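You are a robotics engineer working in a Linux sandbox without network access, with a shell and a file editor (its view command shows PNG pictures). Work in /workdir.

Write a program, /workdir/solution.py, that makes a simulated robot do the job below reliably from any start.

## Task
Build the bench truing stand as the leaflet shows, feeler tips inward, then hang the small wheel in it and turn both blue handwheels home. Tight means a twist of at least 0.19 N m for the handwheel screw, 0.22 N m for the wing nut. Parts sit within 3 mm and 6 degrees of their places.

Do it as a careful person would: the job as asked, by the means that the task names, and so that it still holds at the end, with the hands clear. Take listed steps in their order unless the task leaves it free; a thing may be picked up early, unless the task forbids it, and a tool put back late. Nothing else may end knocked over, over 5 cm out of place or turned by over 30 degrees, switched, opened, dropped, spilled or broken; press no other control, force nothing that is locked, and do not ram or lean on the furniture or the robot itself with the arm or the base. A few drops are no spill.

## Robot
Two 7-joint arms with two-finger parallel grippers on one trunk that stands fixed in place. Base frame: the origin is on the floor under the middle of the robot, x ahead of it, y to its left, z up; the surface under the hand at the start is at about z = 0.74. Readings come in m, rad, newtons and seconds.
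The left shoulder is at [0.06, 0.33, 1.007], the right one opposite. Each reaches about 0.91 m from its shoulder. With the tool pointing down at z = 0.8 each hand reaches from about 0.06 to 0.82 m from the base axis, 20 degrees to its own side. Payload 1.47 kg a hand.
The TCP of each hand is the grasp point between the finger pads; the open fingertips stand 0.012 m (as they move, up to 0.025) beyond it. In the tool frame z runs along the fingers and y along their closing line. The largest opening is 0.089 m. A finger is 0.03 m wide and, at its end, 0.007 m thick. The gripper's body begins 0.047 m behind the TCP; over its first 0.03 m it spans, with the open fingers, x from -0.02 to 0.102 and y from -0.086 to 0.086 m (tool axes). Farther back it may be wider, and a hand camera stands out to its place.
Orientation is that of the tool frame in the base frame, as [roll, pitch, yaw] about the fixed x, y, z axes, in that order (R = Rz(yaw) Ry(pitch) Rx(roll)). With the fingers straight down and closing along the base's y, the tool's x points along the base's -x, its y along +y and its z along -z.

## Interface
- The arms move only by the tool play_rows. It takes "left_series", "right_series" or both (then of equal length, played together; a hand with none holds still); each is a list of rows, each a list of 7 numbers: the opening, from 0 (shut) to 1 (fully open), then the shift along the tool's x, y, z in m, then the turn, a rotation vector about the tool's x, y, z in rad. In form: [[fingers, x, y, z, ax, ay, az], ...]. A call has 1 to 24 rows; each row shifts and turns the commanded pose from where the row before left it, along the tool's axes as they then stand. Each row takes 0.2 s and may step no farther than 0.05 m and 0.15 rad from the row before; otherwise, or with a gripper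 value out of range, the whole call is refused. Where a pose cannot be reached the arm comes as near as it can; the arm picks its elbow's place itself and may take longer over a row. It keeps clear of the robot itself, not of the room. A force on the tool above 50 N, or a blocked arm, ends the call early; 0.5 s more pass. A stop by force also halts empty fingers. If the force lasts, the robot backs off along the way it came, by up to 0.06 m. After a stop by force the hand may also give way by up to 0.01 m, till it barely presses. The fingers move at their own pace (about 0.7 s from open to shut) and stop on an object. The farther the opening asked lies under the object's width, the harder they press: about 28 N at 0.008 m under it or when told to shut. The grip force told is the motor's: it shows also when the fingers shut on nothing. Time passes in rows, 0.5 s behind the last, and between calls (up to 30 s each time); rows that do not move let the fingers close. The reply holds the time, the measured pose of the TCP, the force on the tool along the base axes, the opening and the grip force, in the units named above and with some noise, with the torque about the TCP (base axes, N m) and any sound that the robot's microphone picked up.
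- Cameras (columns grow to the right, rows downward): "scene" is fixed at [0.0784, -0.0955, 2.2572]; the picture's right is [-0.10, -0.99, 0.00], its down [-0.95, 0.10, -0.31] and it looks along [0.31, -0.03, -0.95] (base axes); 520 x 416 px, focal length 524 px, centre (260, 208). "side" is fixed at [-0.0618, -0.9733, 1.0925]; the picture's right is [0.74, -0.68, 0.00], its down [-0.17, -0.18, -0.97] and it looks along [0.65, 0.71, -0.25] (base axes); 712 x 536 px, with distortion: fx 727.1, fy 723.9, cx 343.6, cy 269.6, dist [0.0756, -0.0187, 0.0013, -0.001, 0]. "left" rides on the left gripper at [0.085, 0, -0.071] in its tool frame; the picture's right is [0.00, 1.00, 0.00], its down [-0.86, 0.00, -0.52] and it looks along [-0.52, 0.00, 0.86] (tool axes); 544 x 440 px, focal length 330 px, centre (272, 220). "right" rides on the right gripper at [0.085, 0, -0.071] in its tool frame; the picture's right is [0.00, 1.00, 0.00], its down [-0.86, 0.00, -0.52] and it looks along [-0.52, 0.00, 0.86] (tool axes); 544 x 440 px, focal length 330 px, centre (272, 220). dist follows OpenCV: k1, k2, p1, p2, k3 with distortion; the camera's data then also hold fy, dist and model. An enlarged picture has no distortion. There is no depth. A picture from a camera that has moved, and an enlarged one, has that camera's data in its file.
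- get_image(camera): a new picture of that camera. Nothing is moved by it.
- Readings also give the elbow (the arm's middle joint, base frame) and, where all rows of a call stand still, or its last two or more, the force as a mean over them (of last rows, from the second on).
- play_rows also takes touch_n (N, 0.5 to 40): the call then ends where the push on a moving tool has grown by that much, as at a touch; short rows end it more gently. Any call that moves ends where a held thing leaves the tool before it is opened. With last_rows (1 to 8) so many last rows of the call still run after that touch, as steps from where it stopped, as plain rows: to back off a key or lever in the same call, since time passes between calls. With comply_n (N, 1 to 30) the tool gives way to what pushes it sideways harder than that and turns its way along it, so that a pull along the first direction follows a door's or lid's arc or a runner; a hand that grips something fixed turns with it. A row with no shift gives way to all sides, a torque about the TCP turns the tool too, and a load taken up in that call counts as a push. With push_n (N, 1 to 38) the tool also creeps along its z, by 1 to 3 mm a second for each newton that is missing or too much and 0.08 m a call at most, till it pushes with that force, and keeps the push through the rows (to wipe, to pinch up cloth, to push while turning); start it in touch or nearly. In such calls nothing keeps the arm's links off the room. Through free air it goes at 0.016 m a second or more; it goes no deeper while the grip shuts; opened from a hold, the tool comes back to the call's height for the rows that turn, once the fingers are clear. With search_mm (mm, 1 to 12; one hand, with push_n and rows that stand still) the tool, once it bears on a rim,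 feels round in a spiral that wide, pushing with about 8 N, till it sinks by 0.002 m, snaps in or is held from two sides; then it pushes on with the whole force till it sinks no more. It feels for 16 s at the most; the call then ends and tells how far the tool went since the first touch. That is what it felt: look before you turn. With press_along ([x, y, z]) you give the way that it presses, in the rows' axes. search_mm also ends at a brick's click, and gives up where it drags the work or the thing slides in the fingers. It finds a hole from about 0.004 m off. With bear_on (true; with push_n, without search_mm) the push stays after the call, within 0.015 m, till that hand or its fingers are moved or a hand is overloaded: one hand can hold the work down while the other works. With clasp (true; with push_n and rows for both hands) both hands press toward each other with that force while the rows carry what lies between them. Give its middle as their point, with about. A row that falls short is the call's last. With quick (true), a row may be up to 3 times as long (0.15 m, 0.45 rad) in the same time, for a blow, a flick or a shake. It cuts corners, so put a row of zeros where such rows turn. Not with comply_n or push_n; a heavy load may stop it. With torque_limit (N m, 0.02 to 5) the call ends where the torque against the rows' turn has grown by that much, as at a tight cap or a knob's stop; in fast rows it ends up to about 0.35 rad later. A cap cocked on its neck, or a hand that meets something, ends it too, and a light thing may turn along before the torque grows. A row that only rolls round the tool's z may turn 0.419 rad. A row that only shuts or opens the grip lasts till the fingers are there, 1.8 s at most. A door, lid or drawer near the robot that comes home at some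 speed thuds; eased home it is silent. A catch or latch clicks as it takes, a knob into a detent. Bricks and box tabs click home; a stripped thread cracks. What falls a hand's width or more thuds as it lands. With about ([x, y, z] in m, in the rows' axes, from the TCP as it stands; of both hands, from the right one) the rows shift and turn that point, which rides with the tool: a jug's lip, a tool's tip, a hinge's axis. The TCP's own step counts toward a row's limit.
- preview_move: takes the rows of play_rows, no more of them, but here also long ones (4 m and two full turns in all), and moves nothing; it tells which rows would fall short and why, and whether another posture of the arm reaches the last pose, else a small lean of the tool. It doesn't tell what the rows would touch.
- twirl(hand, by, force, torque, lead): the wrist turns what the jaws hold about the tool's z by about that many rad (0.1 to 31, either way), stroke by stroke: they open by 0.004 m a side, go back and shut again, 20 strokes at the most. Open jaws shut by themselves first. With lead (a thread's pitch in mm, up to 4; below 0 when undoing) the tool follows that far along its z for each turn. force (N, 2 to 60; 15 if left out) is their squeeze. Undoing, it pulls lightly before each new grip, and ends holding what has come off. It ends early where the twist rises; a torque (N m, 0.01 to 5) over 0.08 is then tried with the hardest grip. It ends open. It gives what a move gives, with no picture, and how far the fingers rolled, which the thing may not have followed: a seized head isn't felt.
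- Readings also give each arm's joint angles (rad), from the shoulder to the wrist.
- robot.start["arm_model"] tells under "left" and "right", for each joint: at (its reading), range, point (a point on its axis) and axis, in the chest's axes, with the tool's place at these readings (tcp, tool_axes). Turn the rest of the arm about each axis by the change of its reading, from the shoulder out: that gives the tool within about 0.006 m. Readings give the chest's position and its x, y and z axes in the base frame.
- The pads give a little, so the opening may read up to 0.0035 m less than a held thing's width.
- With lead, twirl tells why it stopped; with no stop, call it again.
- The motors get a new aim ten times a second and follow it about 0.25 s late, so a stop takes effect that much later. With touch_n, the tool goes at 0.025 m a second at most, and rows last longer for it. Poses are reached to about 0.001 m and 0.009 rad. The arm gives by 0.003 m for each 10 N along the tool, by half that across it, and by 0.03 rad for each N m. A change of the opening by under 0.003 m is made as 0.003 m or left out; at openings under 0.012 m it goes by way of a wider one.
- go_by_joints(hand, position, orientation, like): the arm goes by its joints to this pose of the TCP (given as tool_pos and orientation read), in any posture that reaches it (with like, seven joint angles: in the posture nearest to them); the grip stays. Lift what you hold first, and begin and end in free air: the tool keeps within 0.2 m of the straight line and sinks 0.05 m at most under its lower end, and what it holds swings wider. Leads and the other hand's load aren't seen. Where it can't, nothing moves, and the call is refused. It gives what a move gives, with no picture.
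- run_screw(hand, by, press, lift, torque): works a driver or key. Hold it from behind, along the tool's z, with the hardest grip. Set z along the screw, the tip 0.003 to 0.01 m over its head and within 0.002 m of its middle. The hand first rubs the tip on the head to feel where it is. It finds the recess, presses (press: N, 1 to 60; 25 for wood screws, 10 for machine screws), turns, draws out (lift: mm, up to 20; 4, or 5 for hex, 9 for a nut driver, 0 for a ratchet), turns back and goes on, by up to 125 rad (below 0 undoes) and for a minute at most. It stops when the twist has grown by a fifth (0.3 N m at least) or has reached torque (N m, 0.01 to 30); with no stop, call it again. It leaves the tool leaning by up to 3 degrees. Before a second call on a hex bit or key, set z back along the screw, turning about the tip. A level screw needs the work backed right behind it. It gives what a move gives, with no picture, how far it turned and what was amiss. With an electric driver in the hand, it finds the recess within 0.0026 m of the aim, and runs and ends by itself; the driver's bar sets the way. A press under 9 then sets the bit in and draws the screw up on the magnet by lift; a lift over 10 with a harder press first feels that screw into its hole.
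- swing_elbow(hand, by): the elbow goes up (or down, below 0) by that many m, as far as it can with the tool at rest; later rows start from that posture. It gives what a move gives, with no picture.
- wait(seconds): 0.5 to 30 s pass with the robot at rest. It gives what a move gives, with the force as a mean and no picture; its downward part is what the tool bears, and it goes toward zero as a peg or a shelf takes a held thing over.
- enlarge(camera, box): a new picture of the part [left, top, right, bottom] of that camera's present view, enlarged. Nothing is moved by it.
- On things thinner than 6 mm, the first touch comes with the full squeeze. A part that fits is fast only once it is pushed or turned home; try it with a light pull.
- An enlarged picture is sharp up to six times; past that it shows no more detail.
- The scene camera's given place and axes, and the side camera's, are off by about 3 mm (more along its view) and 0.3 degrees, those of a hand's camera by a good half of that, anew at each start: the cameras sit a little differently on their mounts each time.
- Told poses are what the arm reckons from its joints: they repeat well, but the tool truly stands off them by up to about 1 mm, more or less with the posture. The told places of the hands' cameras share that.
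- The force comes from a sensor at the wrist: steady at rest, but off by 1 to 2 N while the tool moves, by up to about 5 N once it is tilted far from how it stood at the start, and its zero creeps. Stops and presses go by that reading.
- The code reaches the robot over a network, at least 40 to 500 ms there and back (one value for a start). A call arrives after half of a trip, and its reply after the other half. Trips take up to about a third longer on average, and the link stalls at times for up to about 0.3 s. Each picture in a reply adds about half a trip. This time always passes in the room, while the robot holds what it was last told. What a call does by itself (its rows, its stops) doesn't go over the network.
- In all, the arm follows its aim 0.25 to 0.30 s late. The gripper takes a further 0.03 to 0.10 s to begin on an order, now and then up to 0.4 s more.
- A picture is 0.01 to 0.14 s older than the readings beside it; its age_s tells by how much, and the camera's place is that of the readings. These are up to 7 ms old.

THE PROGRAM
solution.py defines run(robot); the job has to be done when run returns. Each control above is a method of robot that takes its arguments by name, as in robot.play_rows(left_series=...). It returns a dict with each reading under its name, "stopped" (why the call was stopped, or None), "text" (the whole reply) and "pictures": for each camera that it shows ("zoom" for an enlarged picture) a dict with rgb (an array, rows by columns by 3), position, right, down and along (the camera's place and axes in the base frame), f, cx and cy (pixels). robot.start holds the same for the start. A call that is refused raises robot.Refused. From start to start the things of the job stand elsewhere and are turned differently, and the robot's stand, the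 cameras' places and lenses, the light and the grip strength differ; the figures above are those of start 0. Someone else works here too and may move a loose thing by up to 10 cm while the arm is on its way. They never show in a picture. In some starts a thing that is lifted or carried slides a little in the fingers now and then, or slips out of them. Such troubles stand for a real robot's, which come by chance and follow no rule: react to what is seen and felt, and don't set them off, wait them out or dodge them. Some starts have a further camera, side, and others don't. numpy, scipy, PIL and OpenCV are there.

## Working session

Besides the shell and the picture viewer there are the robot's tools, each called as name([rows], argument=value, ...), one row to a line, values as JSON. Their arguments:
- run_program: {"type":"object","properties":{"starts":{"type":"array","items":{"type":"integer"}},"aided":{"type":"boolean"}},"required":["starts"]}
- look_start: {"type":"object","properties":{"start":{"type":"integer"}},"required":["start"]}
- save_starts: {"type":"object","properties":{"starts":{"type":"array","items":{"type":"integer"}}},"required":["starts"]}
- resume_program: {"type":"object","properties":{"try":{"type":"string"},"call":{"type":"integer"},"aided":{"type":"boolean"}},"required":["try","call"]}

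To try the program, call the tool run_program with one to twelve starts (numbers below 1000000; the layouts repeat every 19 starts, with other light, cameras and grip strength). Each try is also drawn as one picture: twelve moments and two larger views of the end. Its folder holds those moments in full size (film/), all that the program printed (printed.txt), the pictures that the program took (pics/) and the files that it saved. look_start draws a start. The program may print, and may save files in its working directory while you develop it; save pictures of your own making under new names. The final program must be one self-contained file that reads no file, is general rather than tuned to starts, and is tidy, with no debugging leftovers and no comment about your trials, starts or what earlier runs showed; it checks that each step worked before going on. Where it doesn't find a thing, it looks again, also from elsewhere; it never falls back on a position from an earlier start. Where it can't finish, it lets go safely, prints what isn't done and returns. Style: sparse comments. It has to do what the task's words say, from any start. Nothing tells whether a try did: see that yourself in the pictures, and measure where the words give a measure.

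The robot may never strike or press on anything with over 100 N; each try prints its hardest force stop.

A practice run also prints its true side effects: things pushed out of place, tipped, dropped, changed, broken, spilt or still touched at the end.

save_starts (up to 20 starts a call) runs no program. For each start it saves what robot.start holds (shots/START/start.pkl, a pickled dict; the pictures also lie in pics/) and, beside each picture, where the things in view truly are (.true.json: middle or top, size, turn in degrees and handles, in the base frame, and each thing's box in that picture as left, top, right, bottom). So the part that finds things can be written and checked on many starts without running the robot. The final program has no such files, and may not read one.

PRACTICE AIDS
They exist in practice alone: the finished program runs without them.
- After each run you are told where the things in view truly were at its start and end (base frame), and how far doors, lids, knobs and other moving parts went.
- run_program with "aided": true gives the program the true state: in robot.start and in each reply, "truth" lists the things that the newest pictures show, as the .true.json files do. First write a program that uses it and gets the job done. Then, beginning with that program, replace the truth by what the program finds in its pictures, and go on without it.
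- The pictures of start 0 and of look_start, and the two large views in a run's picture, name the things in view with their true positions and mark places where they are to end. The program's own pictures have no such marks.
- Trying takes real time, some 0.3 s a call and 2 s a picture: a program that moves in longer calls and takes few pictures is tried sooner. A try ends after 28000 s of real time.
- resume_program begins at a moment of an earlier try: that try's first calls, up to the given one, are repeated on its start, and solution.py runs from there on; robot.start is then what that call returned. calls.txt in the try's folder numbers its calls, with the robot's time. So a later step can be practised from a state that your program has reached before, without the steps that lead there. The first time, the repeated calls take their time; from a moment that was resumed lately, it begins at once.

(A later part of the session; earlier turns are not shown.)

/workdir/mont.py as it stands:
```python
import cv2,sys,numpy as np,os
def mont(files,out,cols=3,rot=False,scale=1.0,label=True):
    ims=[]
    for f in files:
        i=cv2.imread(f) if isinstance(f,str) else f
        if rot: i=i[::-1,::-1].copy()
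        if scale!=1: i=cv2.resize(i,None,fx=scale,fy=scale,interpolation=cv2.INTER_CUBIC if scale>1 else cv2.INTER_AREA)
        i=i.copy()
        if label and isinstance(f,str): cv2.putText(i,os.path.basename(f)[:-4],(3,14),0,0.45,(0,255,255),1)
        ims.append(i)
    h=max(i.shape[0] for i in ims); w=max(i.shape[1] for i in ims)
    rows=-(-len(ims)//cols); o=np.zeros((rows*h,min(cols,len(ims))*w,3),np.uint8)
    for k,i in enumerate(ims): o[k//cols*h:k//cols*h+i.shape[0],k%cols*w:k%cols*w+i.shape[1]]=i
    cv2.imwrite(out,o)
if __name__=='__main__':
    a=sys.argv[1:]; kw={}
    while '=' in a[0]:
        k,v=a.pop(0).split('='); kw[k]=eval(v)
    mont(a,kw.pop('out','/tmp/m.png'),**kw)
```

```bash
cd /workdir; cat src/f_arm.py src/g_bench.py
```

```text
# ---------------------------------------------------------------- the arms

def link_hull(points):
    """Boxes round the forearm and the wrist."""
    a, b = points[:, [3, 5]], points[:, [5, 6]]
    z = (b - a) / np.linalg.norm(b - a, axis=2, keepdims=True)
    x = np.cross(z, Z) + 1e-6
    x /= np.linalg.norm(x, axis=2, keepdims=True)
    hull = np.tile(np.eye(4), (len(points), 2, 1, 1))
    hull[:, :, :3] = np.stack([70 * x, 50 * np.cross(z, x), (b - a) / 2 + 40 * z, (a + b) / 2], 3)
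    return hull


def aimed(eye, target, up):
    """The tool pose whose camera stands at `eye` and looks at `target`."""
    along = np.asarray(target, float) - eye
    return frame(eye, along, np.cross(along, up)) @ inv(MOUNT)


class Arm:
    def __init__(self, robot, side, readings):
        self.robot, self.side, self.readings = robot, side, readings
        chest = pose(1000 * np.array(readings['chest position']), np.array(readings['chest axes']).T)
        self.chain = Chain(readings['arm_model'][side], chest)
        self.lens, self.bias = robot.start['pictures'][side], np.zeros(3)
        self.bias = (camera_of(self.lens) - self.pose @ MOUNT)[:3, 3]
        self.aim, self.opening = self.pose, self.gap
        self.mount, self.white = MOUNT, np.ones(3)
        self.held = self.grip = None
        outward = np.sign(self.chain.shoulder[1])
        self.berth = frame((330, 500 * outward, 1110), -Z, (1, outward, 0))
        self.parked = False

    def read(self, name):
        return np.array(self.readings[f'{self.side}_{name}'], float)

    @property
    def pose(self):
        R = Rotation.from_euler('xyz', self.read('orientation')).as_matrix()
        return pose(1000 * self.read('tool_pos') + self.bias, R)

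    @property
    def gap(self):
        return 1000 * float(self.read('finger_gap'))

    @property
    def joints(self):
        return self.read('joint angles')

    @property
    def force(self):
        return self.read('wrist_force')

    @property
    def twist(self):
        return -float(self.read('moment') @ self.pose[:3, 2])

    @property
    def hull(self):
        points = self.chain.forward(self.joints[None])[2]
        return np.concatenate([self.pose @ hand_hull(self.gap), link_hull(points)[0]])

    def call(self, name, **arguments):
        try:
            reply = getattr(self.robot, name)(**arguments)
        except self.robot.Refused as refusal:
            raise Trouble(f'the robot refused a move ({refusal})')
        self.readings.update(reply)
        return reply

    def rows(self, path, gaps):
        steps = [inv(a) @ b for a, b in zip([self.aim, *path], path)]
        return [[float(np.clip(g / WIDEST, 0, 1)), *(s[:3, 3] / 1000).tolist(), *rotvec(s).tolist()]
                for s, g in zip(steps, gaps)]

    def play(self, path, gap=None, **options):
        """One row for each pose; gives the reason if the arm stopped early."""
        gaps = np.broadcast_to(self.opening if gap is None else gap, len(path))
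        for i in range(0, len(path), 24):
            part = path[i:i + 24]
            stopped = self.call('play_rows', **{self.side + '_series': self.rows(part, gaps[i:])}, **options)['stopped']
            self.opening = float(gaps[i + len(part) - 1])
            off, twist = apart(part[-1], self.pose)
            self.aim = self.pose if stopped or 'push_n' in options or off > 2 or twist > 0.03 else part[-1]
            if stopped:
                return stopped
        return None

    def line(self, goal, pace=30.0, spin=0.14, start=None):
        start = self.aim if start is None else start
        off, twist = apart(start, goal)
        n = int(max(off / pace, 1.05 * twist / spin)) + 1
        return list(glide(start, goal, np.arange(1, n + 1) / n))

    def move(self, goal, pace=30.0, gap=None):
        self.follow(self.line(goal, pace), gap)

    def follow(self, path, gap=None):
        """A long way is played in two calls, so that its drift is taken out before the end."""
        for part in (path[:-3], path[-3:]) if len(path) > 6 and apart(self.aim, path[-1])[0] > 150 else (path,):
            stopped = self.play(part, gap)
            if stopped or apart(self.pose, part[-1])[0] > 15:
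                raise Trouble(f'the {self.side} arm did not arrive ({stopped})')

    def touch(self, goal, force=3.0, pace=2.0):
        """Creeps toward the goal; tells whether it met something, twice at the same place."""
        for attempt in range(5):
            before = self.pose
            if not self.play(self.line(goal, pace, 0.03), touch_n=force):
                return False
            if attempt and apart(before, self.pose)[0] < 0.6:
                break
        return True

    def feel(self, along, force=6.0, width=2.5):
        """Feels round for a hole and presses into it."""
        self.play([self.aim] * 2, push_n=force, search_mm=width, press_along=(along @ self.aim[:3, :3]).tolist())

    def wiggle(self, along, point, swing, force=4.0):
        """Presses while it turns to and fro round that line."""
        path = [turned(self.aim, along * swing * np.sin(a), point) for a in np.linspace(0, 2 * PI, 17)[1:]]
        self.play(path, push_n=force, press_along=(along @ self.aim[:3, :3]).tolist())

    def roll(self, by, step=0.4, lead=0.0, **options):
        """Turns about the tool's z, following a thread of that lead; gives how far it came and why it stopped."""
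        start, angles = self.aim, np.linspace(0, by, int(abs(by) / step) + 2)[1:]
        stopped = self.play([start @ turn(Z, a) @ shift(z=lead * a / (2 * PI)) for a in angles], **options)
        return by / 2 + wrap(rotvec(inv(start) @ self.pose)[2] - by / 2), stopped

    def holds_back(self, along):
        """Tells by a light pull whether the held thing is fast."""
        start = self.pose
        return self.touch(moved(self.aim, 4 * along), 2.5, 0.7) and apart(start, self.pose)[0] < 2.5

    def set_gap(self, gap):
        self.play([self.aim], gap)

    def settle(self, goal, within=0.4):
        """Goes to the goal and takes out what the joints lag behind."""
        for _ in range(3):
            off, twist = apart(self.pose, goal)
            if off < within and twist < 0.006:
                break
            self.aim = self.pose
            self.move(goal, 10)

    def clearance(self, tools, gap, fixed, load=(), points=None):
        """The room left round the hand and what it carries, for each tool pose."""
        hull = np.concatenate([hand_hull(gap), load]) if len(load) else hand_hull(gap)
        moving = tools[:, None] @ hull
        if points is not None:
            moving = np.concatenate([moving, link_hull(points)], 1)
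        return room(moving, fixed).min(1)

    def reaches(self, path):
        few = [path[i] for i in np.unique(np.linspace(0, len(path) - 1, 12).round().astype(int))]
        rows = self.rows(few, [self.opening] * len(few))
        try:
            return 'fall short' not in self.robot.preview_move(**{self.side + '_series': rows})['text']
        except self.robot.Refused:
            return False

    def exits(self, T, room_at):
        """Short lists of poses that lead away from T: upward, toward the shoulder, or toward the bench's edge."""
        inward = unit((self.chain.shoulder - T[:3, 3]) * (1, 1, 0))
        exits = [[h * Z] for h in (45, 90, 140, 200, 270, 350)] + [[-100 * X, h * Z - 100 * X] for h in (150, 280)]
        exits += [[h * Z, (h + 0.6 * d) * Z + d * inward] for h in (45, 110, 200) for d in (90, 180)]
        exits += [[-d * T[:3, 2], h * Z - d * T[:3, 2]] for d in (50,) for h in (120, 250) if T[2, 2] > -0.9]
        last = np.array([moved(T, e[-1]) for e in exits])
        good = np.isfinite(self.chain.solve(last)[1]) & (room_at(last) > 8) & (last[:, 2, 3] < 1300)
        return [[], *([moved(T, d) for d in e] for e, ok in zip(exits, good) if ok)]

    def route(self, goal, fixed, gap, strict):
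        """Free paths to the goal, the best first; if `strict`, only those that end in the arm's usual posture."""
        def room_at(tools, points=None):
            return self.clearance(tools, gap, fixed, self.grip @ self.held.kind.hull if self.held else (), points)

        ends = np.array([self.aim, goal])
        Q = self.chain.solve(glide(*ends, np.linspace(0, 1, 15)))[0]
        laps = round((Q[-1, 6] - np.unwrap([self.joints[6], *Q[:, 6]])[-1]) / (2 * PI)) * strict
        given, legs = room_at(ends) - 1.0, {}

        def leg(A, B):
            key = A.tobytes() + B.tobytes()
            if key not in legs:
                off, twist = apart(A, B)
                extra = laps * (twist > 1e-3)
                n = int(max(off / 8, (twist + 2 * PI * abs(extra)) / 0.07)) + 1
                path = glide(A, B, np.arange(1, n + 1) / n, extra)
                far = np.linalg.norm((path[:, None, :3, 3] - ends[:, :3, 3]) * (1, 1, 0.15), axis=2)
                legs[key] = path, (given + 0.15 * np.maximum(far - 20, 0)).min(1), room_at(path)
            return legs[key]

        ways = [[self.aim, *a, *b[::-1], goal] for a, b in itertools.product(*(self.exits(T, room_at) for T in ends))]
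        ways.sort(key=lambda way: sum(apart(A, B)[0] + 20 for A, B in zip(way, way[1:])))
        tracked = 0
        for wanted, way in itertools.product((20.0, 8.0, 4.0), ways):
            pairs = sorted(zip(way, way[1:]), key=lambda pair: apart(*pair)[0])
            if all(np.all(leg(*pair)[2] >= np.minimum(wanted, leg(*pair)[1])) for pair in pairs) and tracked < 60:
                parts = [leg(A, B) for A, B in zip(way, way[1:])]
                path, need = (np.concatenate([part[k] for part in parts]) for k in (0, 1))
                joints, tracked = self.chain.track(self.joints, path), tracked + 1
                if len(joints) == len(path) and not (strict and np.abs(joints[-1] - Q[-1])[[2, 4, 6]].max() > 1.5):
                    free = room_at(path, self.chain.forward(joints)[2])
                    if np.all(free >= np.minimum(wanted, need)):
                        yield path, free, np.cumsum([len(part[0]) for part in parts]) - 1

    def pass_to(self, goal, fixed, gap, strict):
        """Goes round the fixed boxes to the goal, slower where they are near; tells whether it found a way."""
        for path, free, corners in itertools.islice(self.route(goal, fixed, max(gap, self.gap), strict), 6):
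            pace = np.clip(12 + free, 14, 36 if self.held else 44)
            rows, last = [], self.aim
            for i, T in enumerate(path[:-1]):
                off, twist = apart(last, path[i + 1])
                if off > pace[i] or twist > 0.14 or i in corners:
                    rows.append(T)
                    last = T
            if self.reaches([*rows, goal]):
                self.follow([*rows, goal], gap)
                return True
        return False

    def unwind(self, fixed):
        """Withdraws in any posture, and there goes back to the usual one."""
        for back, up in itertools.product((0, 60), (40, 100)):
            high = pose(self.berth[:3, 3] + (back, 0, up), self.aim[:3, :3])
            if max(apart(self.aim, high)) < 1 or self.pass_to(high, fixed, self.opening, False):
                self.call('go_by_joints', hand=self.side, position=(self.berth[:3, 3] / 1000).tolist(),
                          orientation=Rotation.from_matrix(self.berth[:3, :3]).as_euler('xyz').tolist(),
                          like=self.chain.solve(self.berth[None])[0][0].tolist())
                self.aim = self.pose
                return

    def travel(self, goal, fixed, gap=None):
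        if max(apart(self.aim, goal)) < 0.01:
            return
        gap = self.opening if gap is None else gap
        if np.all(np.less(apart(self.aim, goal), (40, 0.3))) and self.pass_to(goal, fixed, gap, False):
            return
        if abs(self.joints[2]) > 0.45:
            self.call('swing_elbow', hand=self.side, by=0.3)
            note('elbow', self.joints)
        if not self.pass_to(goal, fixed, gap, True):
            note('unwind', self.joints)
            self.unwind(fixed)
            if not self.pass_to(goal, fixed, gap, True) and not self.pass_to(goal, fixed, gap, False):
                raise Trouble(f'the {self.side} arm finds no free way')

    def picture(self):
        return self.robot.get_image(camera=self.side)['pictures'][self.side]

    def view(self, picture, gap=None):
        return View(picture, self.side, self.mount, self.white, self.gap if gap is None else gap)

    def look(self, point=None, span=0.0):
        """A picture; with a point, enlarged so that it shows about `span` round it."""
        if point is None:
            return self.view(self.picture())
        q, lens = apply(inv(self.pose @ self.mount), point), self.lens
        size, scale = np.array(lens['rgb'].shape[1::-1]), lens['f'] / max(q[2], 1)
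        half = size / 2 * np.clip(2 * span * scale / size[1], 1 / 6, 1)
        middle = np.clip((lens['cx'], lens['cy']) + scale * q[:2], half, size - half)
        part = np.r_[middle - half, middle + half].round().astype(int).tolist()
        return self.view(self.robot.enlarge(camera=self.side, box=part)['pictures']['zoom'])
# ---------------------------------------------------------------- what is on the bench

class Thing:
    """`seat` is its pose on the base once it is mounted, `home` where it was first seen."""

    def __init__(self, kind, T):
        self.kind, self.pose, self.home, self.seat = kind, T, T, None

    @property
    def middle(self):
        return apply(self.pose, self.kind.shape.middle)


class Bench:
    """The things that have been seen, and how they are found in pictures."""

    def __init__(self):
        self.things = []

    def all(self, kind):
        return [t for t in self.things if t.kind is kind]

    def loose(self, kind):
        return [t for t in self.all(kind) if t.seat is None]

    @property
    def base(self):
        return self.all(BASE)[0]

    def move_stand(self, T):
        self.base.pose = T
        for thing in self.things:
            if thing.seat is not None:
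                thing.pose = T @ thing.seat

    def shapes(self, *but):
        return [(t.kind.shape, t.pose) for t in self.things if t not in but]

    def hull(self, *but):
        """Boxes round the things, the bench top, and the unseen space behind the farthest thing."""
        back = max([t.home[0, 3] + (185 if t.kind is LEAFLET else 60) for t in self.things] + [720])
        return np.concatenate([*(t.pose @ t.kind.hull for t in self.things if t not in but),
                               [block(150, 1500, -1500, 1500, 0, TABLE), block(back, 1500, -1500, 1500, 0, 2500)]])

    def ground(self, p, *but):
        """The height of the highest level face under a point."""
        boxes = self.hull(*but)
        tops = boxes[:, 2, 3] + np.abs(boxes[:, 2, :3]).sum(1)
        local = np.linalg.solve(boxes[:, :3, :3], (np.c_[np.tile(p[:2], (len(boxes), 1)), boxes[:, 2, 3]]
                                                   - boxes[:, :3, 3])[..., None])[..., 0]
        wide = np.linalg.norm(boxes[:, :2, :3], axis=1)
        under = (np.abs(local).max(1) < 1) & (tops < p[2]) & (np.sort(wide, 1)[:, 1] > 8)
        return tops[under].max(initial=TABLE)

    def rested(self, kind, T, *but):
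        """The rest that is nearest to this pose, if one is near."""
        middle, best = apply(T, kind.shape.middle), (1.0, None)
        floors = TABLE, self.ground(np.r_[middle[:2], apply(T, kind.shape.corners)[:, 2].min() + 5], *but)
        for rest, twin, floor in itertools.product(kind.rests, kind.twins, floors):
            up = (T @ twin)[:3, :3] @ rest[2, :3]
            rise = floor + apply(rest, kind.shape.middle)[2] - middle[2]
            misfit = np.hypot(angle(up, Z) / 0.2, rise / 6)
            if misfit < best[0]:
                best = misfit, moved(turned(T, unit(np.cross(up, Z)) * angle(up, Z), middle), rise * Z)
        return best[1]

    def refine(self, kind, T, views, *but, first=4.0):
        """Fits a guess to the pictures, lying flat on its support if they allow that."""
        middle, others = apply(T, kind.shape.middle), self.shapes(*but)
        views = [v for v in views if v.shows(middle, -0.6 * kind.shape.radius)]
        tilt, reaches, best = min(0.2, 4 / kind.shape.radius), np.geomspace(first, 0.7, 5), []
        for spread in (10, 10, 0.1, 0.002, 0.002, 0.3), (10, 10, 3, tilt, tilt, 0.3), (5, 5, 0.1, 0.002, 0.002, 0.2):
            flat = spread[2] < 1
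            guess = self.rested(kind, T, *but) if flat else T
            if guess is not None:
                T, support = fit(alone(kind), guess, views, spread, others, reaches[2 * bool(best):])
                best.append((support + 0.08 * flat, support, T))
        return max(best, key=lambda c: c[0])[1:]

    def seeds(self, kind, views, free, height):
        """Places worth a closer search, each with the views that show most of it."""
        patches = sorted(((share, p, v) for v, view in enumerate(views)
                          for share, p in blobs(kind, view, free[v], TABLE + height)), key=lambda c: -c[0])
        groups = []
        for _, p, v in patches:
            if 180 < p[0] < 950 and all(norm(p - base.middle) < 700 for base in self.all(BASE)):
                near = [g for g in groups if norm(g[0][0] - p) < 0.7 * kind.shape.radius + 8]
                if near:
                    near[0].append((p, v))
                else:
                    groups.append([(p, v)])
        return [seed for group in groups for seed in group[:2]]

    def search(self, kind, views, *but, count=1, around=None, span=None, rests=None, yaws=None, least=0.35):
        """Poses at which the pictures show things of this kind, apart from the known ones; the clearest first."""
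        rests, radius = rests or kind.rests, kind.shape.radius
        free = [open_part(view, self.shapes(*but), kind.shape.colour) for view in views]
        if around is None:
            seeds = self.seeds(kind, views, free, apply(rests[0], kind.shape.core)[2])
        else:
            seeds = [(around, v) for v, view in enumerate(views) if view.shows(around, -0.5 * span)]
        guesses, tried, found, best = [], [], [], []
        for p, v in seeds:
            p = np.r_[p[:2], self.ground(np.r_[p[:2], TABLE + 35], *but) if kind.grips else TABLE]
            guesses += sweep(kind, views[v], free[v], p, rests, span or 0.7 * radius + 6, yaws, count + 1)
        for _, T in sorted(guesses, key=lambda c: -c[0]):
            if len(tried) < 3 + 3 * count and not any(kind.alike(T, U, 0.15 * radius + 2, 0.2) for U in tried):
                tried.append(T)
                found.append(self.refine(kind, T, views, *but, first=max(4, radius / 12)))
        for support, T in sorted(found, key=lambda c: -c[0]):
            if len(best) < count and not any(kind.alike(T, U, 0.9 * radius, 4) for U in best):
                support, T = max((support, T), self.refine(kind, T, views, *but, first=max(3, radius / 15)),
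                                 key=lambda c: c[0])
                best += [T] * int(support > least)
        return best

    def add(self, kind, views, **how):
        missing = KIT[kind] - len(self.all(kind))
        for T in self.search(kind, views, count=missing, **how) if missing else ():
            self.things.append(Thing(kind, T))
            if kind in HOLDERS and abs(T[2, 2]) < 0.1:
                self.things.append(Thing(HOLDERS[kind], level(*T[:2, 3], TABLE, yaw_of(T[:3, 2]))))

    def find_large(self, views):
        self.add(BASE, views)
        for base in self.all(BASE):
            self.add(LEAFLET, views, around=base.middle + 140 * X, span=90, yaws=rad(np.arange(-12, 13, 3)))
        for kind in TRAY, BAR, UPRIGHT:
            self.add(kind, views, rests=kind.rests[:1])

    def find_rest(self, views):
        for tray, y in itertools.product(self.all(TRAY), (-28, 28)):
            T = tray.pose @ level(-88.5, y, 10, PI)
            seen = [share_of('red', view, apply(T, [(0, 0, 35), (0, 0, 45), (0, 0, 55)])) for view in views]
            if max(seen) > 0.6 and all(norm(t.pose[:3, 3] - T[:3, 3]) > 15 for t in self.all(FEELER)):
                self.things.append(Thing(FEELER, T))
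        for kind in UPRIGHT, WHEEL, SCREW, FEELER:
            self.add(kind, views, rests=kind.rests[:1])
        self.add(NUT, views, rests=NUT.rests[:4])
        for tray in self.all(TRAY):
            self.add(WASHER, views, around=tray.middle, span=110, rests=[shift(0, 0, 8)], least=0.55)
```

```bash
cd /workdir; cat src/h_plan.py src/i_job.py
```

```text
# ---------------------------------------------------------------- choosing grips

HOVER = 48.0


class Stance:
    """A way to hold a thing somewhere: the tool's pose, and the direction in which the open hand leaves it."""

    def __init__(self, arm, grip, tool, back):
        self.arm, self.grip, self.tool, self.back = arm, grip, tool, back

    @property
    def hover(self):
        return moved(self.tool, HOVER * self.back)


def displaced(tools, d):
    tools = tools.copy()
    tools[:, :3, 3] += d
    return tools


def rate(arm, tools, hulls, fixed, way):
    """The cost of each tool pose, from which the hand also has to go by `way`, and the better way to back off."""
    cost, back = np.full(len(tools), np.inf), -tools[:, :3, 2]
    wrist = tools[:, :3, 3] + 247 * back

    def free(*offsets):
        return np.min([room(displaced(tools[i], d)[:, None] @ hulls[i], fixed, 15.0).min(1) for d in offsets], 0)

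    i = np.flatnonzero((wrist[:, 2] > TABLE + 60) & (np.linalg.norm(wrist - arm.chain.shoulder, axis=1) < 780))
    i = i[free(0) > 0.2]
    Q, strain, points = arm.chain.solve(tools[i])
    strain += 2 * ramp(np.abs(Q[:, 6]), 1.9, 2.8) + np.where(room(link_hull(points), fixed, 15.0).min(1) > 4, 0, np.inf)
    cost[i] = 2 * strain + 1 - back[i, 2]
    i = i[np.isfinite(strain) & (np.abs(Q[:, 6]) < arm.chain.limits[6, 1] - 0.2)]
    cost[np.setdiff1d(np.arange(len(tools)), i)] = np.inf
    along, above = (free(*(3 * Z + s * HOVER * d for s in (0.25, 0.6, 1))) for d in (back[i], Z))
    back[i[above > along + 3]] = Z
    least = np.minimum(np.maximum(along, above), free(3 * Z + way / 2, 3 * Z + way))
    cost[i] += np.where(least > 1, 4 * ramp(least, 12, 1) ** 2 + 3 * ramp(free(3 * Z), 3, 0.5), np.inf)
    for d in HOVER * back[i], way:
        cost[i] += arm.chain.solve(displaced(tools[i], d))[1]
    return cost, back


class Options:
    """For each of some poses of a thing and each grip in `use`, the best stance of one arm and its cost."""

    def __init__(self, arm, kind, poses, fixed, way, use=True, sway=0.0):
        self.arm, self.grips = arm, kind.grips
        tilts = sway * np.array((0, -0.7, 0.7, -1, 1) if sway else (0,))
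        held = np.array([[turned(g.pose, t * g.pose[:3, 1], kind.centre) @ inv(g.pose) for g in kind.grips]
                         for t in tilts])
        placed = (np.array(poses)[:, None] @ kind.turns)[:, :, None, None] @ held
        low = (placed[..., 2, :3] @ kind.shape.corners.T).min(-1) + placed[..., 2, 3]
        placed[..., 2, 3] += low[:, :, :1] - low
        self.tools = (placed @ np.array([g.pose for g in kind.grips])).reshape(len(poses), -1, len(kind.grips), 4, 4)
        hulls = np.array([hand_hull(g.width + g.slack) for g in kind.grips])
        self.all, self.back = np.full(self.tools.shape[:3], np.inf), np.zeros((*self.tools.shape[:3], 3))
        n, k, g = np.nonzero(np.broadcast_to(use, self.all.shape) & (self.tools[..., 2, 2] < 0.1))
        cost, self.back[n, k, g] = rate(arm, self.tools[n, k, g], hulls[g], fixed, way)
        self.all[n, k, g] = cost + 3 * np.abs(tilts)[k % len(tilts)] + np.array([g.cost / 2 for g in kind.grips])[g]

    @property
    def cost(self):
        return self.all.min(1)

    def stance(self, n, g):
        k = self.all[n, :, g].argmin()
        return Stance(self.arm, self.grips[g], self.tools[n, k, g], self.back[n, k, g])


class Spin:
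    """The best strokes by which an arm can turn a thing home from the pose T."""

    def __init__(self, arm, kind, T, fixed):
        self.arm, self.grips, grip = arm, kind.grips, kind.grips[0]
        tools = T @ grip.pose @ np.array(spins(36))
        Q, strain, points = arm.chain.solve(tools)
        free = np.min([arm.clearance(tools @ shift(z=z), grip.width + grip.slack, fixed, points=points)
                       for z in (-20, 0, kind.thread.travel)], 0)
        best = np.inf, 0, 0
        for steps in kind.thread.strokes:
            swept = (np.arange(36)[:, None] + np.arange(-1, steps + 2)) % 36
            roll, least = np.abs(np.unwrap(Q[swept, 6])).max(1), free[swept].min(1)
            cost = 2 * strain + ramp(roll, 1.8, 3) + 4 * ramp(least, 12, 1) ** 2 + 40 / steps - 2
            cost[(roll > arm.chain.limits[6, 1] - 0.05) | (least < 0.5)] = np.inf
            best = min(best, (cost.min(), cost.argmin(), steps))
        self.tool, self.stroke, self.least = tools[best[1]], best[2] * PI / 18, best[0]
        self.cost = np.array([[self.least if g.mounts else np.inf for g in kind.grips]])

    def stance(self, _=0, g=0):
        return Stance(self.arm, self.grips[g], self.tool, -self.tool[:3, 2])


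def rest_places(bench, thing):
    """Poses in which the thing can be set down for another grip."""
    kind, B, fixed = thing.kind, bench.base.pose, bench.hull(thing)
    places = [thing.home] if kind.stored else []
    if kind is WASHER:
        places += [bar.pose @ shift(x, 80, 21.3) for bar in bench.all(BAR) for x in (-35, 35)]
    spots = [(s * u, v, 20) for s in (-1, 1) for u, v in ((70, -75), (150, -75), (110, -20), (160, -10))]
    for spot, rest, yaw in itertools.product(spots, kind.parks, np.arange(12) * PI / 6):
        places.append(B @ level(*spot, yaw) @ rest)
    roomy = room(displaced(np.array(places or [B]), 12 * Z)[:, None] @ kind.hull, fixed).min(1) > 6
    return [T for T, ok in zip(places, roomy) if ok]


def plan(arms, bench, thing, ends):
    """The next carry toward the cheapest end: how to take the thing, and where to rest it if it cannot go there yet.

    `ends` holds the cost of finishing with each arm and grip.
    """
    kind, fixed, lift = thing.kind, bench.hull(thing), thing.kind.lift * Z
    takes = [Options(arm, kind, [kind.plain(thing.pose)], fixed, lift) for arm in arms]
    start, onward = np.array([o.cost[0] for o in takes]), ends
    best = np.isfinite(start) & (start <= np.sort(start, None)[:12].max())
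    plain, places = np.array([g.cost < 0.5 for g in kind.grips]), rest_places(bench, thing)
    for rests in range(2 * bool(places)):
        if (start + onward).min() < 8 + 12 * rests:
            break
        picks = [Options(arm, kind, places, fixed, lift, np.isfinite(c)).cost + c for arm, c in zip(arms, onward)]
        worth = np.min(picks, (0, 2)) + 5
        if not np.isfinite(worth).any():
            break
        useful = [T for T, w in zip(places, worth) if np.isfinite(w)]
        puts = [Options(arm, kind, useful, fixed, lift, b | plain, kind.sway) for arm, b in zip(arms, best)]
        through = np.array([o.cost for o in puts]) + worth[np.isfinite(worth), None]
        onward = np.minimum(ends, through.min(1))
    a, g = np.unravel_index((start + onward).argmin(), start.shape)
    if not np.isfinite(start[a, g] + onward[a, g]):
        raise Trouble(f'no hand can bring the {kind.name} to its place')
    if onward[a, g] == ends[a, g]:
        return takes[a].stance(0, g), None, None
    n = through[a, :, g].argmin()
    return takes[a].stance(0, g), puts[a].stance(n, g), useful[n]
# ---------------------------------------------------------------- handling

UNSEEN = np.array([block(150, 1200, -1200, 1200, 0, 970), block(560, 1200, -1200, 1200, 0, 1020),
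                   block(720, 1200, -1200, 1200, 0, 2000)])
ROUNDS = [[((400, -500), (400, -480)), ((470, 30), (490, 0)), ((520, 270), (580, 290)), ((410, 420), (410, 390)),
           ((540, -200), (600, -240)), ((420, -270), (400, -290)), ((560, -450), (620, -460))],
          [((480, -580), (520, -480)), ((450, -100), (480, -260)), ((560, -320), (700, -330)),
           ((450, 160), (480, 330)), ((520, 520), (580, 440))]]


class Handling:
    """Finds things, takes them and sets them down."""

    def __init__(self, robot):
        readings = dict(robot.start)
        self.arms = [Arm(robot, side, readings) for side in ('left', 'right')]
        self.bench = Bench()

    def other(self, arm):
        return self.arms[arm is self.arms[0]]

    def park(self, arm):
        if not arm.parked:
            arm.travel(arm.berth, np.concatenate([self.bench.hull(arm.held), self.other(arm).hull]))
            arm.parked = True

    def go(self, arm, goal, gap=None):
        self.park(self.other(arm))
        arm.parked = False
        arm.travel(goal, np.concatenate([self.bench.hull(arm.held), self.other(arm).hull]), gap)

    def overview(self, stations):
        """Pictures of the bench from high above, each with the arm that took it."""
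        pictures = []
        for eye, target in stations:
            arm, eye = self.arms[eye[1] < 0], np.r_[eye, 1200.0]
            arm.parked = False
            try:
                arm.travel(aimed(eye, (*target, TABLE), eye - arm.chain.shoulder),
                           np.concatenate([UNSEEN, self.other(arm).hull]), WIDEST)
            except Trouble:
                continue
            pictures.append((arm, arm.picture()))
        return pictures

    def seat_cameras(self, views):
        mounts = adjust(self.bench.things, views, {arm.side: MOUNT for arm in self.arms})
        for arm in self.arms:
            arm.mount = mounts[arm.side]

    def take_stock(self):
        bench, pictures = self.bench, [(arm, arm.lens) for arm in self.arms]
        for stations in ROUNDS:
            pictures += self.overview(stations)
            for arm in self.arms:
                arm.white, arm.mount = white_of([p for a, p in pictures if a is arm]), MOUNT
            views = [arm.view(p) for arm, p in pictures]
            self.seat_cameras(views)
            bench.find_large(views)
            views = [arm.view(p) for arm, p in pictures]
            self.seat_cameras(views)
            bench.find_rest(views)
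            missing = [kind.name for kind, count in KIT.items() if len(bench.all(kind)) < count]
            note('stock', missing, [(t.kind.name, t.middle.round()) for t in bench.things])
            if not missing:
                return
        if not bench.all(BASE):
            raise Trouble('the base is nowhere to be seen')

    def relocate(self, arm, thing):
        """Looks closely at where the thing should be; tells whether it is there."""
        kind = thing.kind
        view = arm.look(thing.middle, kind.shape.radius + 12)
        support, T = self.bench.refine(kind, thing.pose, [view], thing)
        note('relocate', kind.name, support, (inv(thing.pose) @ T)[:3, 3], np.degrees(rotvec(inv(thing.pose) @ T)),
             show=(view, [(kind.shape, T)]))
        if support < 0.45:
            found = self.bench.search(kind, [view], thing, around=thing.middle, span=kind.shape.radius)
            if not found:
                return False
            T = found[0]
            if kind is FEELER and T[2, 2] > 0.9:
                T = min((T @ spin for spin in spins(4)), key=lambda U: apart(U, thing.pose)[1])
        thing.pose = kind.nearest(T, thing.pose) if not kind.round else T
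        return True

    def seek(self, thing):
        raise Trouble(f'the {thing.kind.name} is lost')

    def pick(self, thing, take):
        """Takes the thing and lifts it; False if it turns out to lie otherwise than planned for."""
        arm, grip, kind, before = take.arm, take.grip, thing.kind, thing.kind.plain(thing.pose)
        self.go(arm, take.hover, grip.width + grip.slack)
        if not self.relocate(arm, thing):
            self.seek(thing)
            return False
        after = kind.nearest(thing.pose, before)
        tool, fixed = after @ inv(before) @ take.tool, self.bench.hull(thing)
        if not kind.alike(after, before, 8, 0.2) or arm.clearance(tool[None], arm.opening, fixed)[0] < 0:
            return False
        arm.move(moved(tool, (grip.depth + 6) * take.back), 15)
        arm.settle(arm.aim, 0.6)
        if arm.touch(tool, 4) and apart(arm.pose, tool)[0] > 2:
            note('blocked', (arm.pose - tool)[:3, 3])
            arm.move(take.hover, 15)
            return False
        arm.settle(tool)
        arm.set_gap(max(grip.width - 10, 0))
        note('gripped', kind.name, arm.gap, arm.read('grip_force'), (arm.pose - tool)[:3, 3], arm.read('wrist_force'))
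        if not -min(4, 0.7 * grip.width) < arm.gap - grip.width < 2.5:
            arm.set_gap(grip.width + grip.slack)
            arm.move(take.hover, 15)
            return False
        arm.held, arm.grip = thing, inv(arm.pose) @ thing.pose
        arm.grip[1, 3] = inv(grip.pose)[1, 3]
        arm.move(moved(arm.aim, kind.lift * Z), 10)
        if kind is FEELER:
            self.see_tip(arm)
        return True

    def see_tip(self, arm):
        """Tells by its red face whether the held feeler's tip is on the camera's side."""
        view = arm.look(apply(arm.pose @ arm.grip, 50 * Z), 30)
        side = np.sign(apply(inv(view.tool @ arm.grip), view.eye)[0])
        red = share_of('red', view, apply(view.tool @ arm.grip, [(side * x, 0, 61) for x in (10, 12, 14)]))
        note('tip', side, red, show=(view, [(FEELER.shape, view.tool @ arm.grip)]))
        if (red > 0.5) == (side > 0):
            arm.grip = arm.grip @ turn(Z, PI)

    def see_held(self, arm, view):
        thing = arm.held
        T, support = fit(alone(thing.kind), view.tool @ arm.grip, [view], (1.5, 0.5, 0.8, 0.015, 0.04, 0.015),
                         self.bench.shapes(thing), (3, 2, 1.2, 0.8, 0.5, 0.4), view.tool)
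        change = inv(view.tool) @ T @ inv(arm.grip)
        note('held', support, change[:3, 3], np.degrees(rotvec(change)))
        arm.grip, thing.pose = inv(view.tool) @ T, T

    def see_stand(self, view, point, *but):
        bench = self.bench
        parts = [(BASE.shape, np.eye(4))] + [(t.kind.shape, t.seat) for t in bench.things if t.seat is not None]
        B = level(*bench.base.pose[:2, 3], TABLE, yaw_of(bench.base.pose[:3, 0]))
        others = [(t.kind.shape, t.pose) for t in bench.things if t.seat is None and t is not bench.base]
        T, support = fit(parts, B, [view], (2, 2, 0.7, 0.001, 0.001, 0.004), others, (3, 2, 1.2, 0.8, 0.5, 0.4),
                         pose(point))
        note('stand', support, apply(T @ inv(B), point) - point, np.degrees(rotvec(T @ inv(B))))
        bench.move_stand(T)

    def release(self, stance):
        arm, thing = stance.arm, stance.arm.held
        thing.pose, arm.held = arm.pose @ arm.grip, None
        arm.set_gap(stance.grip.width + stance.grip.slack)
        arm.move(moved(arm.aim, HOVER * stance.back), 12)

    def set_down(self, thing, put, place):
        arm, kind = put.arm, thing.kind
        self.go(arm, moved(put.tool, kind.lift * Z))
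        view = arm.look(apply(arm.pose @ arm.grip, kind.shape.middle), kind.shape.radius + 25)
        self.see_held(arm, view)
        wanted = put.tool @ inv(put.grip.pose)
        T = put.tool @ arm.grip
        drop = apply(wanted, kind.shape.corners)[:, 2].min() - apply(T, kind.shape.corners)[:, 2].min()
        tool = moved(put.tool, np.r_[(apply(wanted, kind.centre) - apply(T, kind.centre))[:2], drop])
        arm.move(moved(tool, 5 * Z), 12)
        met = arm.touch(moved(tool, -1.0 * Z), 2.5, 1.2)
        note('set down', met, (arm.pose - tool)[:3, 3], arm.read('wrist_force'), show=(view, [(kind.shape, thing.pose)]))
        self.release(put)
        thing.pose = place
        if not self.relocate(arm, thing):
            self.seek(thing)


# ---------------------------------------------------------------- the job

class Job(Handling):
    def __init__(self, robot):
        super().__init__(robot)
        self.sites = sites()

    def ends(self, site, thing):
        """Each arm's options for holding the thing at the site."""
        B, kind = self.bench.base.pose, site.kind
        if kind is NUT:
            return [Spin(arm, kind, B @ site.seat, self.bench.hull(thing)) for arm in self.arms]
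        way, use = (site.entry + 10) * B[:3, :3] @ site.axis, [g.mounts for g in kind.grips]
        ends = [Options(arm, kind, [B @ site.seat], self.bench.hull(thing), way, use) for arm in self.arms]
        for options in ends:
            sight = apply(B @ site.seat, site.focus) - (options.tools @ MOUNT)[..., :3, 3]
            options.all += 3 * (1 - np.abs(sight @ unit(way)) / np.linalg.norm(sight, axis=-1)) * site.axis[2]
        return ends

    def fetch(self, site):
        """Takes a thing in a grip that suits the site; gives the stance for mounting it."""
        goal = (self.bench.base.pose @ site.seat)[:3, 3]
        thing = min(self.bench.loose(site.kind), key=lambda t: norm(t.middle - goal))
        for _ in range(8):
            ends = self.ends(site, thing)
            take, put, place = plan(self.arms, self.bench, thing, np.array([o.cost[0] for o in ends]))
            note('plan', thing.kind.name, take.arm.side, thing.kind.grips.index(take.grip), put is None)
            if self.pick(thing, take):
                if put is None:
                    return ends[self.arms.index(take.arm)].stance(0, thing.kind.grips.index(take.grip))
                self.set_down(thing, put, place)
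        raise Trouble(f'the {site.kind.name} cannot be taken')

    def line_up(self, site, stance, height):
        """Brings the held thing before its site by sight; gives the tool's pose with the thing at its seat."""
        arm, bench = stance.arm, self.bench
        seat = inv(bench.base.pose) @ site.kind.nearest(stance.tool @ inv(stance.grip.pose), stance.tool @ arm.grip)
        axis = bench.base.pose[:3, :3] @ site.axis
        self.go(arm, moved(bench.base.pose @ seat, (height + 6.5) * axis) @ inv(arm.grip))
        point = apply(arm.pose @ arm.grip, site.focus)
        view = arm.look(point, site.span)
        self.see_held(arm, view)
        self.see_stand(view, point)
        tool = bench.base.pose @ seat @ inv(arm.grip)
        note('aim', (moved(tool, (height + 6.5) * axis) - arm.pose)[:3, 3], show=(view, bench.shapes()))
        arm.move(moved(tool, height * axis), 10)
        arm.settle(moved(tool, height * axis), 0.3)
        return tool

    def insert(self, site, stance):
        """Lines the held thing up and slides it in; gives its pose on the base."""
        arm, axis = stance.arm, self.bench.base.pose[:3, :3] @ site.axis

        def left():
            return np.dot((arm.pose - tool)[:3, 3], axis)

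        for _ in range(4):
            tool = self.line_up(site, stance, site.entry + 2.5)
            arm.touch(moved(tool, -1.5 * axis), 3, 1.5)
            note('in', left(), (arm.pose - tool)[:3, 3], arm.force)
            if left() > site.entry - 2:
                arm.feel(-axis)
                note('felt', left(), (arm.pose - tool)[:3, 3], arm.force)
            if 1.5 < left() < site.entry - 2:
                arm.wiggle(-axis, (tool @ arm.grip)[:3, 3], 0.04)
                arm.touch(moved(arm.aim, -(left() + 1.5) * axis), 3, 1.5)
                note('wiggled', left(), (arm.pose - tool)[:3, 3], arm.force)
            if left() < 1.5:
                return inv(self.bench.base.pose) @ tool @ arm.grip
            arm.move(moved(arm.aim, (site.entry + 6 - left()) * axis), 5)
        raise Trouble(f'the {site.kind.name} does not go in')

    def start_nut(self, site, stance):
        """Sets the held nut on its stud and gives it a first half turn; gives the tool's pose at the stud's top."""
        arm = stance.arm
        for attempt in range(5):
            tool = self.line_up(site, stance, 2.5)
            arm.touch(moved(tool, -4 * Z), 2.5, 1.0)
            if attempt and (tool - arm.pose)[2, 3] < 1.2:
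                arm.feel(-Z, 4)
            arm.roll(PI, 0.2, push_n=4, torque_limit=0.15)
            note('started', (arm.pose - tool)[:3, 3], arm.force, arm.twist)
            if (tool - arm.pose)[2, 3] > 1.2 and arm.twist < 0.1 and arm.holds_back(Z):
                return tool
            arm.roll(-(rotvec(inv(tool) @ arm.aim)[2] + 1) % (2 * PI) - 2 * PI + 1)
            arm.move(moved(arm.aim, 9 * Z), 2)
        raise Trouble('the wing nut does not take the thread')

    def regrip(self, arm, start, stroke):
        """Lets go, rolls back to the start of the stroke and takes hold again; gives the idle twist."""
        grip, clear = arm.held.kind.grips[0], arm.held.kind.thread.clear
        gap, high = grip.width + grip.slack, start @ shift(z=-clear)
        arm.play([arm.aim, *([arm.aim @ shift(z=-clear / 2), arm.aim @ shift(z=-clear)] if clear else [])], gap)
        arm.aim, idle = arm.pose, arm.twist
        path = [high @ turn(Z, a) for a in np.linspace(stroke, 0, int(stroke / 0.41) + 2)]
        path += [high, start @ shift(z=-clear / 2), start, start, start] if clear else [start, start]
        if arm.play(path, [gap] * (len(path) - 1) + [max(grip.width - 14, 0)]) or not -3 < arm.gap - grip.width < 3:
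            raise Trouble(f'the {arm.held.kind.name} is not where it was')
        return idle

    def run_home(self, arm, top, stroke, roll, idle=0.0):
        """Turns the held thing, which is on its thread, till it is tight.

        `top` is the tool's pose at the thread's beginning and a stroke's start, `roll` how far it has come from that.
        """
        thread, axis = arm.held.kind.thread, top[:3, 2]
        start, taken, snug = pose(arm.pose[:3, 3], top[:3, :3]), arm.pose, 0
        for _ in range(90):
            if roll > stroke - 0.04:
                chord = (arm.pose - taken)[:3, 3]
                off = (taken - start)[:3, 3] + (chord + np.cross(axis, chord) / np.tan(stroke / 2)) / 2
                start = moved(start, np.clip(off - axis * (off @ axis), -1, 1))
                roll, idle, taken = 0.0, self.regrip(arm, start, stroke), arm.pose
            left = thread.travel - (start - top)[:3, 3] @ axis
            if snug:
                came, stopped = arm.roll(0.05, 0.03)
            else:
                near = left < 1.5 + thread.lead * stroke / (2 * PI)
                came, stopped = arm.roll(stroke - roll, 0.15 if near else 0.4, thread.lead, torque_limit=0.13)
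            roll, start = roll + came, moved(start, thread.lead * came / (2 * PI) * axis)
            note('stroke', roll, left, (inv(start) @ arm.pose)[:3, 3], arm.force @ start[:3, :3], '%.3f' % (arm.twist - idle), arm.gap, bool(stopped))
            if arm.twist - idle > thread.twist:
                if left > 3.5:
                    break
                return
            snug = 3 if stopped or arm.twist - idle > 0.12 else max(snug - 1, 0)
        raise Trouble(f'the {arm.held.kind.name} does not come tight')

    def mount(self, site):
        stance = self.fetch(site)
        arm, thing = stance.arm, stance.arm.held
        if site.kind is NUT:
            self.run_home(arm, self.start_nut(site, stance), PI, PI)
            seat = level(*site.seat[:2, 3], site.seat[2, 3] - NUT.thread.travel,
                         yaw_of((inv(self.bench.base.pose) @ arm.pose @ arm.grip)[:3, 0]))
        else:
            seat = self.insert(site, stance)
        self.release(stance)
        thing.seat, site.thing = seat @ shift(0, 0, -5 * (site.kind is WASHER)), thing
        thing.pose = self.bench.base.pose @ thing.seat
        point = apply(thing.pose, site.focus) + 10 * Z
        view = arm.look(point, site.span)
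        self.see_stand(view, point)
        T, support = fit(alone(site.kind), thing.pose, [view], (3, 3, 3, 0.03, 0.03, 0.05), self.bench.shapes(thing))
        note('mounted', support, (inv(thing.pose) @ T)[:3, 3], np.degrees(rotvec(inv(thing.pose) @ T)), show=(view, self.bench.shapes()))

    def work(self):
        if not self.bench.things:
            self.take_stock()
        for site in self.sites:
            if site.thing is None:
                checkpoint(self, site)
                self.mount(site)
```

```bash
cd /workdir; ls runs runs/022_start11 runs/022_start11/film; cat dev/x3.py dev/lib.py; ./lg 022 220; cat lg mm
```

```text
runs:
002_start0
003_start0
004_start0
005_start0
006_start0
007_start0
007_start1
007_start2
007_start3
008_start10
008_start11
008_start12
008_start13
008_start4
008_start5
008_start6
008_start7
008_start8
008_start9
009_start11
010_start11
011_start11
012_start11
013_start11
014_start11
015_start11
016_start11
017_start11
018_start11
019_start11
020_start11
021_start11
022_start11

runs/022_start11:
calls.txt
film
film.png
log.txt
pics
printed.txt
shots.pkl
solution.py
state_screwin_613.pkl

runs/022_start11/film:
00_1028s.png
01_1028s.png
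02_1083s.png
03_1083s.png
04_1083s.png
05_1083s.png
06_1141s.png
07_1141s.png
08_1141s.png
09_1141s.png
10_1168s.png
11_1168s.png
site=job.sites[12]; arm=[a for a in job.arms if a.held][0]; axis=job.bench.base.pose[:3,:3]@site.axis
tool=moved(arm.aim,-17*axis)
def st(w): note(w,'left %.2f'%((arm.pose-tool)[:3,3]@axis),(arm.pose-tool)[:3,3],arm.force,'tw %.3f'%(arm.read('moment')@axis),'gap %.1f'%arm.gap,arm.joints)
arm.touch(moved(tool,-12*axis),3,1.5); st('touch')
arm.feel(-axis,5,4); st('felt')
arm.look(apply(arm.pose@arm.grip,(0,0,40)),60)
checkpoint(job,'screwin')
point=(arm.pose@arm.grip)[:3,3]; T0=arm.aim; fixed=job.bench.hull(arm.held)
ang=np.arange(-18,19)*PI/18; tools=np.array([turned(T0,-axis*a,point) for a in ang])
note('clear',arm.clearance(tools,54,fixed).round(),len(arm.chain.track(arm.joints,tools[18:])),len(arm.chain.track(arm.joints,tools[18::-1])))
for k in range(4):
    T0=arm.aim; point=(arm.pose@arm.grip)[:3,3]
    arm.play([turned(T0,-axis*a,point) for a in (.08,.16,.24)],push_n=5,press_along=(-axis@T0[:3,:3]).tolist()); st('turn')
note(arm.holds_back(axis)); st('pulled')
arm.look(apply(arm.pose@arm.grip,(0,0,40)),60)
import sys,glob,pickle,json,time
sys.path.insert(0,'/workdir'); sys.path.insert(0,'/workdir/dev')
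for f in sorted(glob.glob('/workdir/src/[a-z]_*.py')): exec(compile(open(f).read(),f,'exec'))
from mont import mont
np.set_printoptions(precision=2,suppress=True,linewidth=170)
def tool_of(rd,h): return pose(1000*np.array(rd[h+'_tool_pos']),Rotation.from_euler('xyz',rd[h+'_orientation']).as_matrix())
def load_shots(run):
    run=glob.glob(f'/workdir/runs/{run}*')[0]
    S=pickle.load(open(run+'/shots.pkl','rb'))
    fs=[f for f in sorted(glob.glob(run+'/pics/*.png'),key=lambda f:int(f.split('/')[-1].split('_')[0])) if not f.split('/')[-1].startswith('000_')]
    fs=fs[len(fs)-len(S):] if len(fs)>=len(S) else fs
    for s,f in zip(S,fs): s['pic']['rgb']=cv2.imread(f)[:,:,::-1].copy(); s['file']=f
    return S
def view_of(s,mount=MOUNT,white=(1,1,1)): return View(s['pic'],s['cam'],mount,white,1000*s['rd'][s['cam']+'_finger_gap'])
def overlay(view,items,others=(),k=1,gamma=0.8):
    im=(255*np.clip(view.image/255,0,1)**gamma).astype(np.uint8)[:,:,::-1]
    im=cv2.resize(im,None,fx=k,fy=k,interpolation=cv2.INTER_CUBIC)
    for sh,T in items:
        i,o=visible_edges(sh,T,view,[x for x in list(items)+list(others) if x[1] is not T]+view.blocks)
        for (u,v),oo in zip(view.project(apply(T,sh.points[i])),o):
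            cv2.circle(im,(int((u*k-.5)*8),int((v*k-.5)*8)),7,(255,0,255) if oo else (255,255,0),-1,cv2.LINE_AA,3)
    return im

def calibrated(S,n=7):
    W={h:white_of([s['pic'] for s in S[:n] if s['cam']==h]) for h in('left','right')}
    m=adjust([],[view_of(s,MOUNT,W[s['cam']]) for s in S[:n]],dict(left=MOUNT,right=MOUNT))
    return {h:(m[h],W[h]) for h in W}
def truth_of(start):
    from show_truth import truth
    return truth(start%19)
def job_of(state):
    src=open('/workdir/dev/rec.py').read(); exec(src,globals())
    class R:
        class Refused(Exception): pass
        def preview_move(s,**k): return dict(text='ok')
    st=pickle.load(open(glob.glob('/workdir/runs/'+state)[0],'rb'))
    return load_state(R(),st)
[609 0s] resumed 1150.20 1150.20
[611 1153s] touch left 14.65 [-0.04 14.66 -0.18] [ 1.1  0.4 -1.6] tw 0.151 gap 54.1 [ 0.16  0.05  0.06  2.13  0.39  0.94 -1.62]
[612 1160s]   reply play_rows stopped in row 2 (left hand): it sank and bears again, or is held from two sides  
[612 1160s] felt left -13.27 [ -1.04 -13.24   2.22] [ 0.6  1.1 -1.2] tw 0.159 gap 53.7 [ 0.18  0.07  0.09  2.11  0.4   0.93 -1.58]
[613 1160s] === site screwin
[613 1160s] clear [-126. -128. -122. -106.  -82.  -54.  -48.  -53.  -52.  -45.  -49.  -54.  -24.    0.   18.   17.   17.   17.   17.   17.   17.   17.   18.   18.   17.   17.   17.   17.   17.   17.  -16.  -49.  -81.
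 -106. -122. -128. -126.] 4 7
[614 1162s] turn left -13.40 [ -4.54 -13.24   2.12] [-1.6  4.7  0.2] tw 0.236 gap 53.7 [ 0.21 -0.07  0.11  2.34  0.46  0.61 -1.67]
[615 1164s] turn left -13.52 [ -8.04 -13.24   0.72] [-1.   5.3  0.7] tw 0.153 gap 53.7 [ 0.28 -0.15  0.13  2.52  0.66  0.26 -1.86]
[616 1165s] turn left -13.73 [-10.94 -13.34  -0.98] [-1.3  2.2 -0.4] tw 0.161 gap 53.7 [ 0.59 -0.1  -0.02  2.46  1.82 -0.04 -2.99]
[617 1166s] turn left -13.73 [-10.94 -13.34  -1.08] [-3.9  4.4  1.7] tw 0.184 gap 53.7 [ 0.59 -0.1  -0.01  2.45  1.87 -0.04 -3.04]
[619 1168s] True
[619 1168s] pulled left -13.73 [-10.94 -13.34  -1.08] [-1.   0.2 -0.2] tw 0.063 gap 53.7 [ 0.58 -0.1  -0.01  2.45  1.87 -0.04 -3.04]
#!/bin/bash
cut -c1-${2:-220} /workdir/runs/$1*/log.txt | grep -v '^ *[~^]*$' | grep -v '^    '
#!/usr/bin/env python3
import sys,glob,cv2
sys.path.insert(0,'/workdir')
from mont import mont
a=sys.argv[1:]; cols=int(a[0]); sc=float(a[1]); fs=[f for g in a[2:] for f in sorted(glob.glob('/workdir/runs/'+g))]
print([f.split('/')[-1] for f in fs]); mont([cv2.imread(f) for f in fs],'/tmp/m.png',cols=cols,scale=sc)
```

View /workdir/start0/pics/000_side.png

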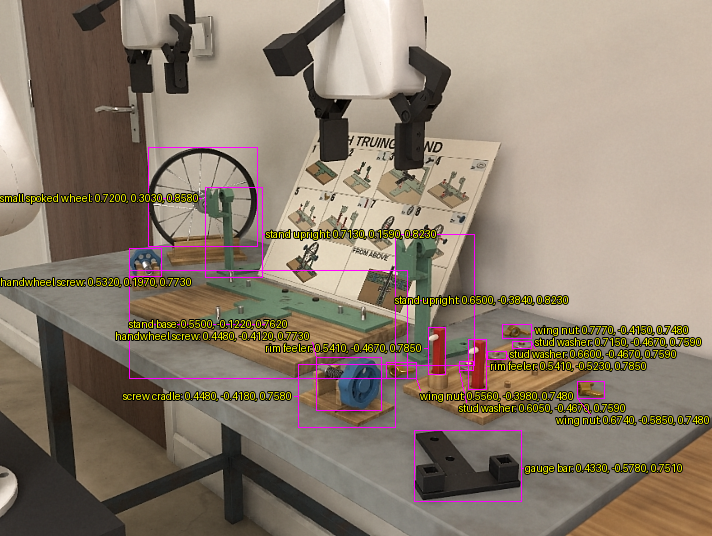

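```bash
cd /workdir; ls runs/022_start11/pics | tail -8; cat runs/022_start11/printed.txt | head -30; ./mm 2 1 '022*/pics/*zoom*.png'; ls pics | head -30
```

```text
681_zoom.json
681_zoom.png
688_zoom.json
688_zoom.png
['681_zoom.png', '688_zoom.png']
```

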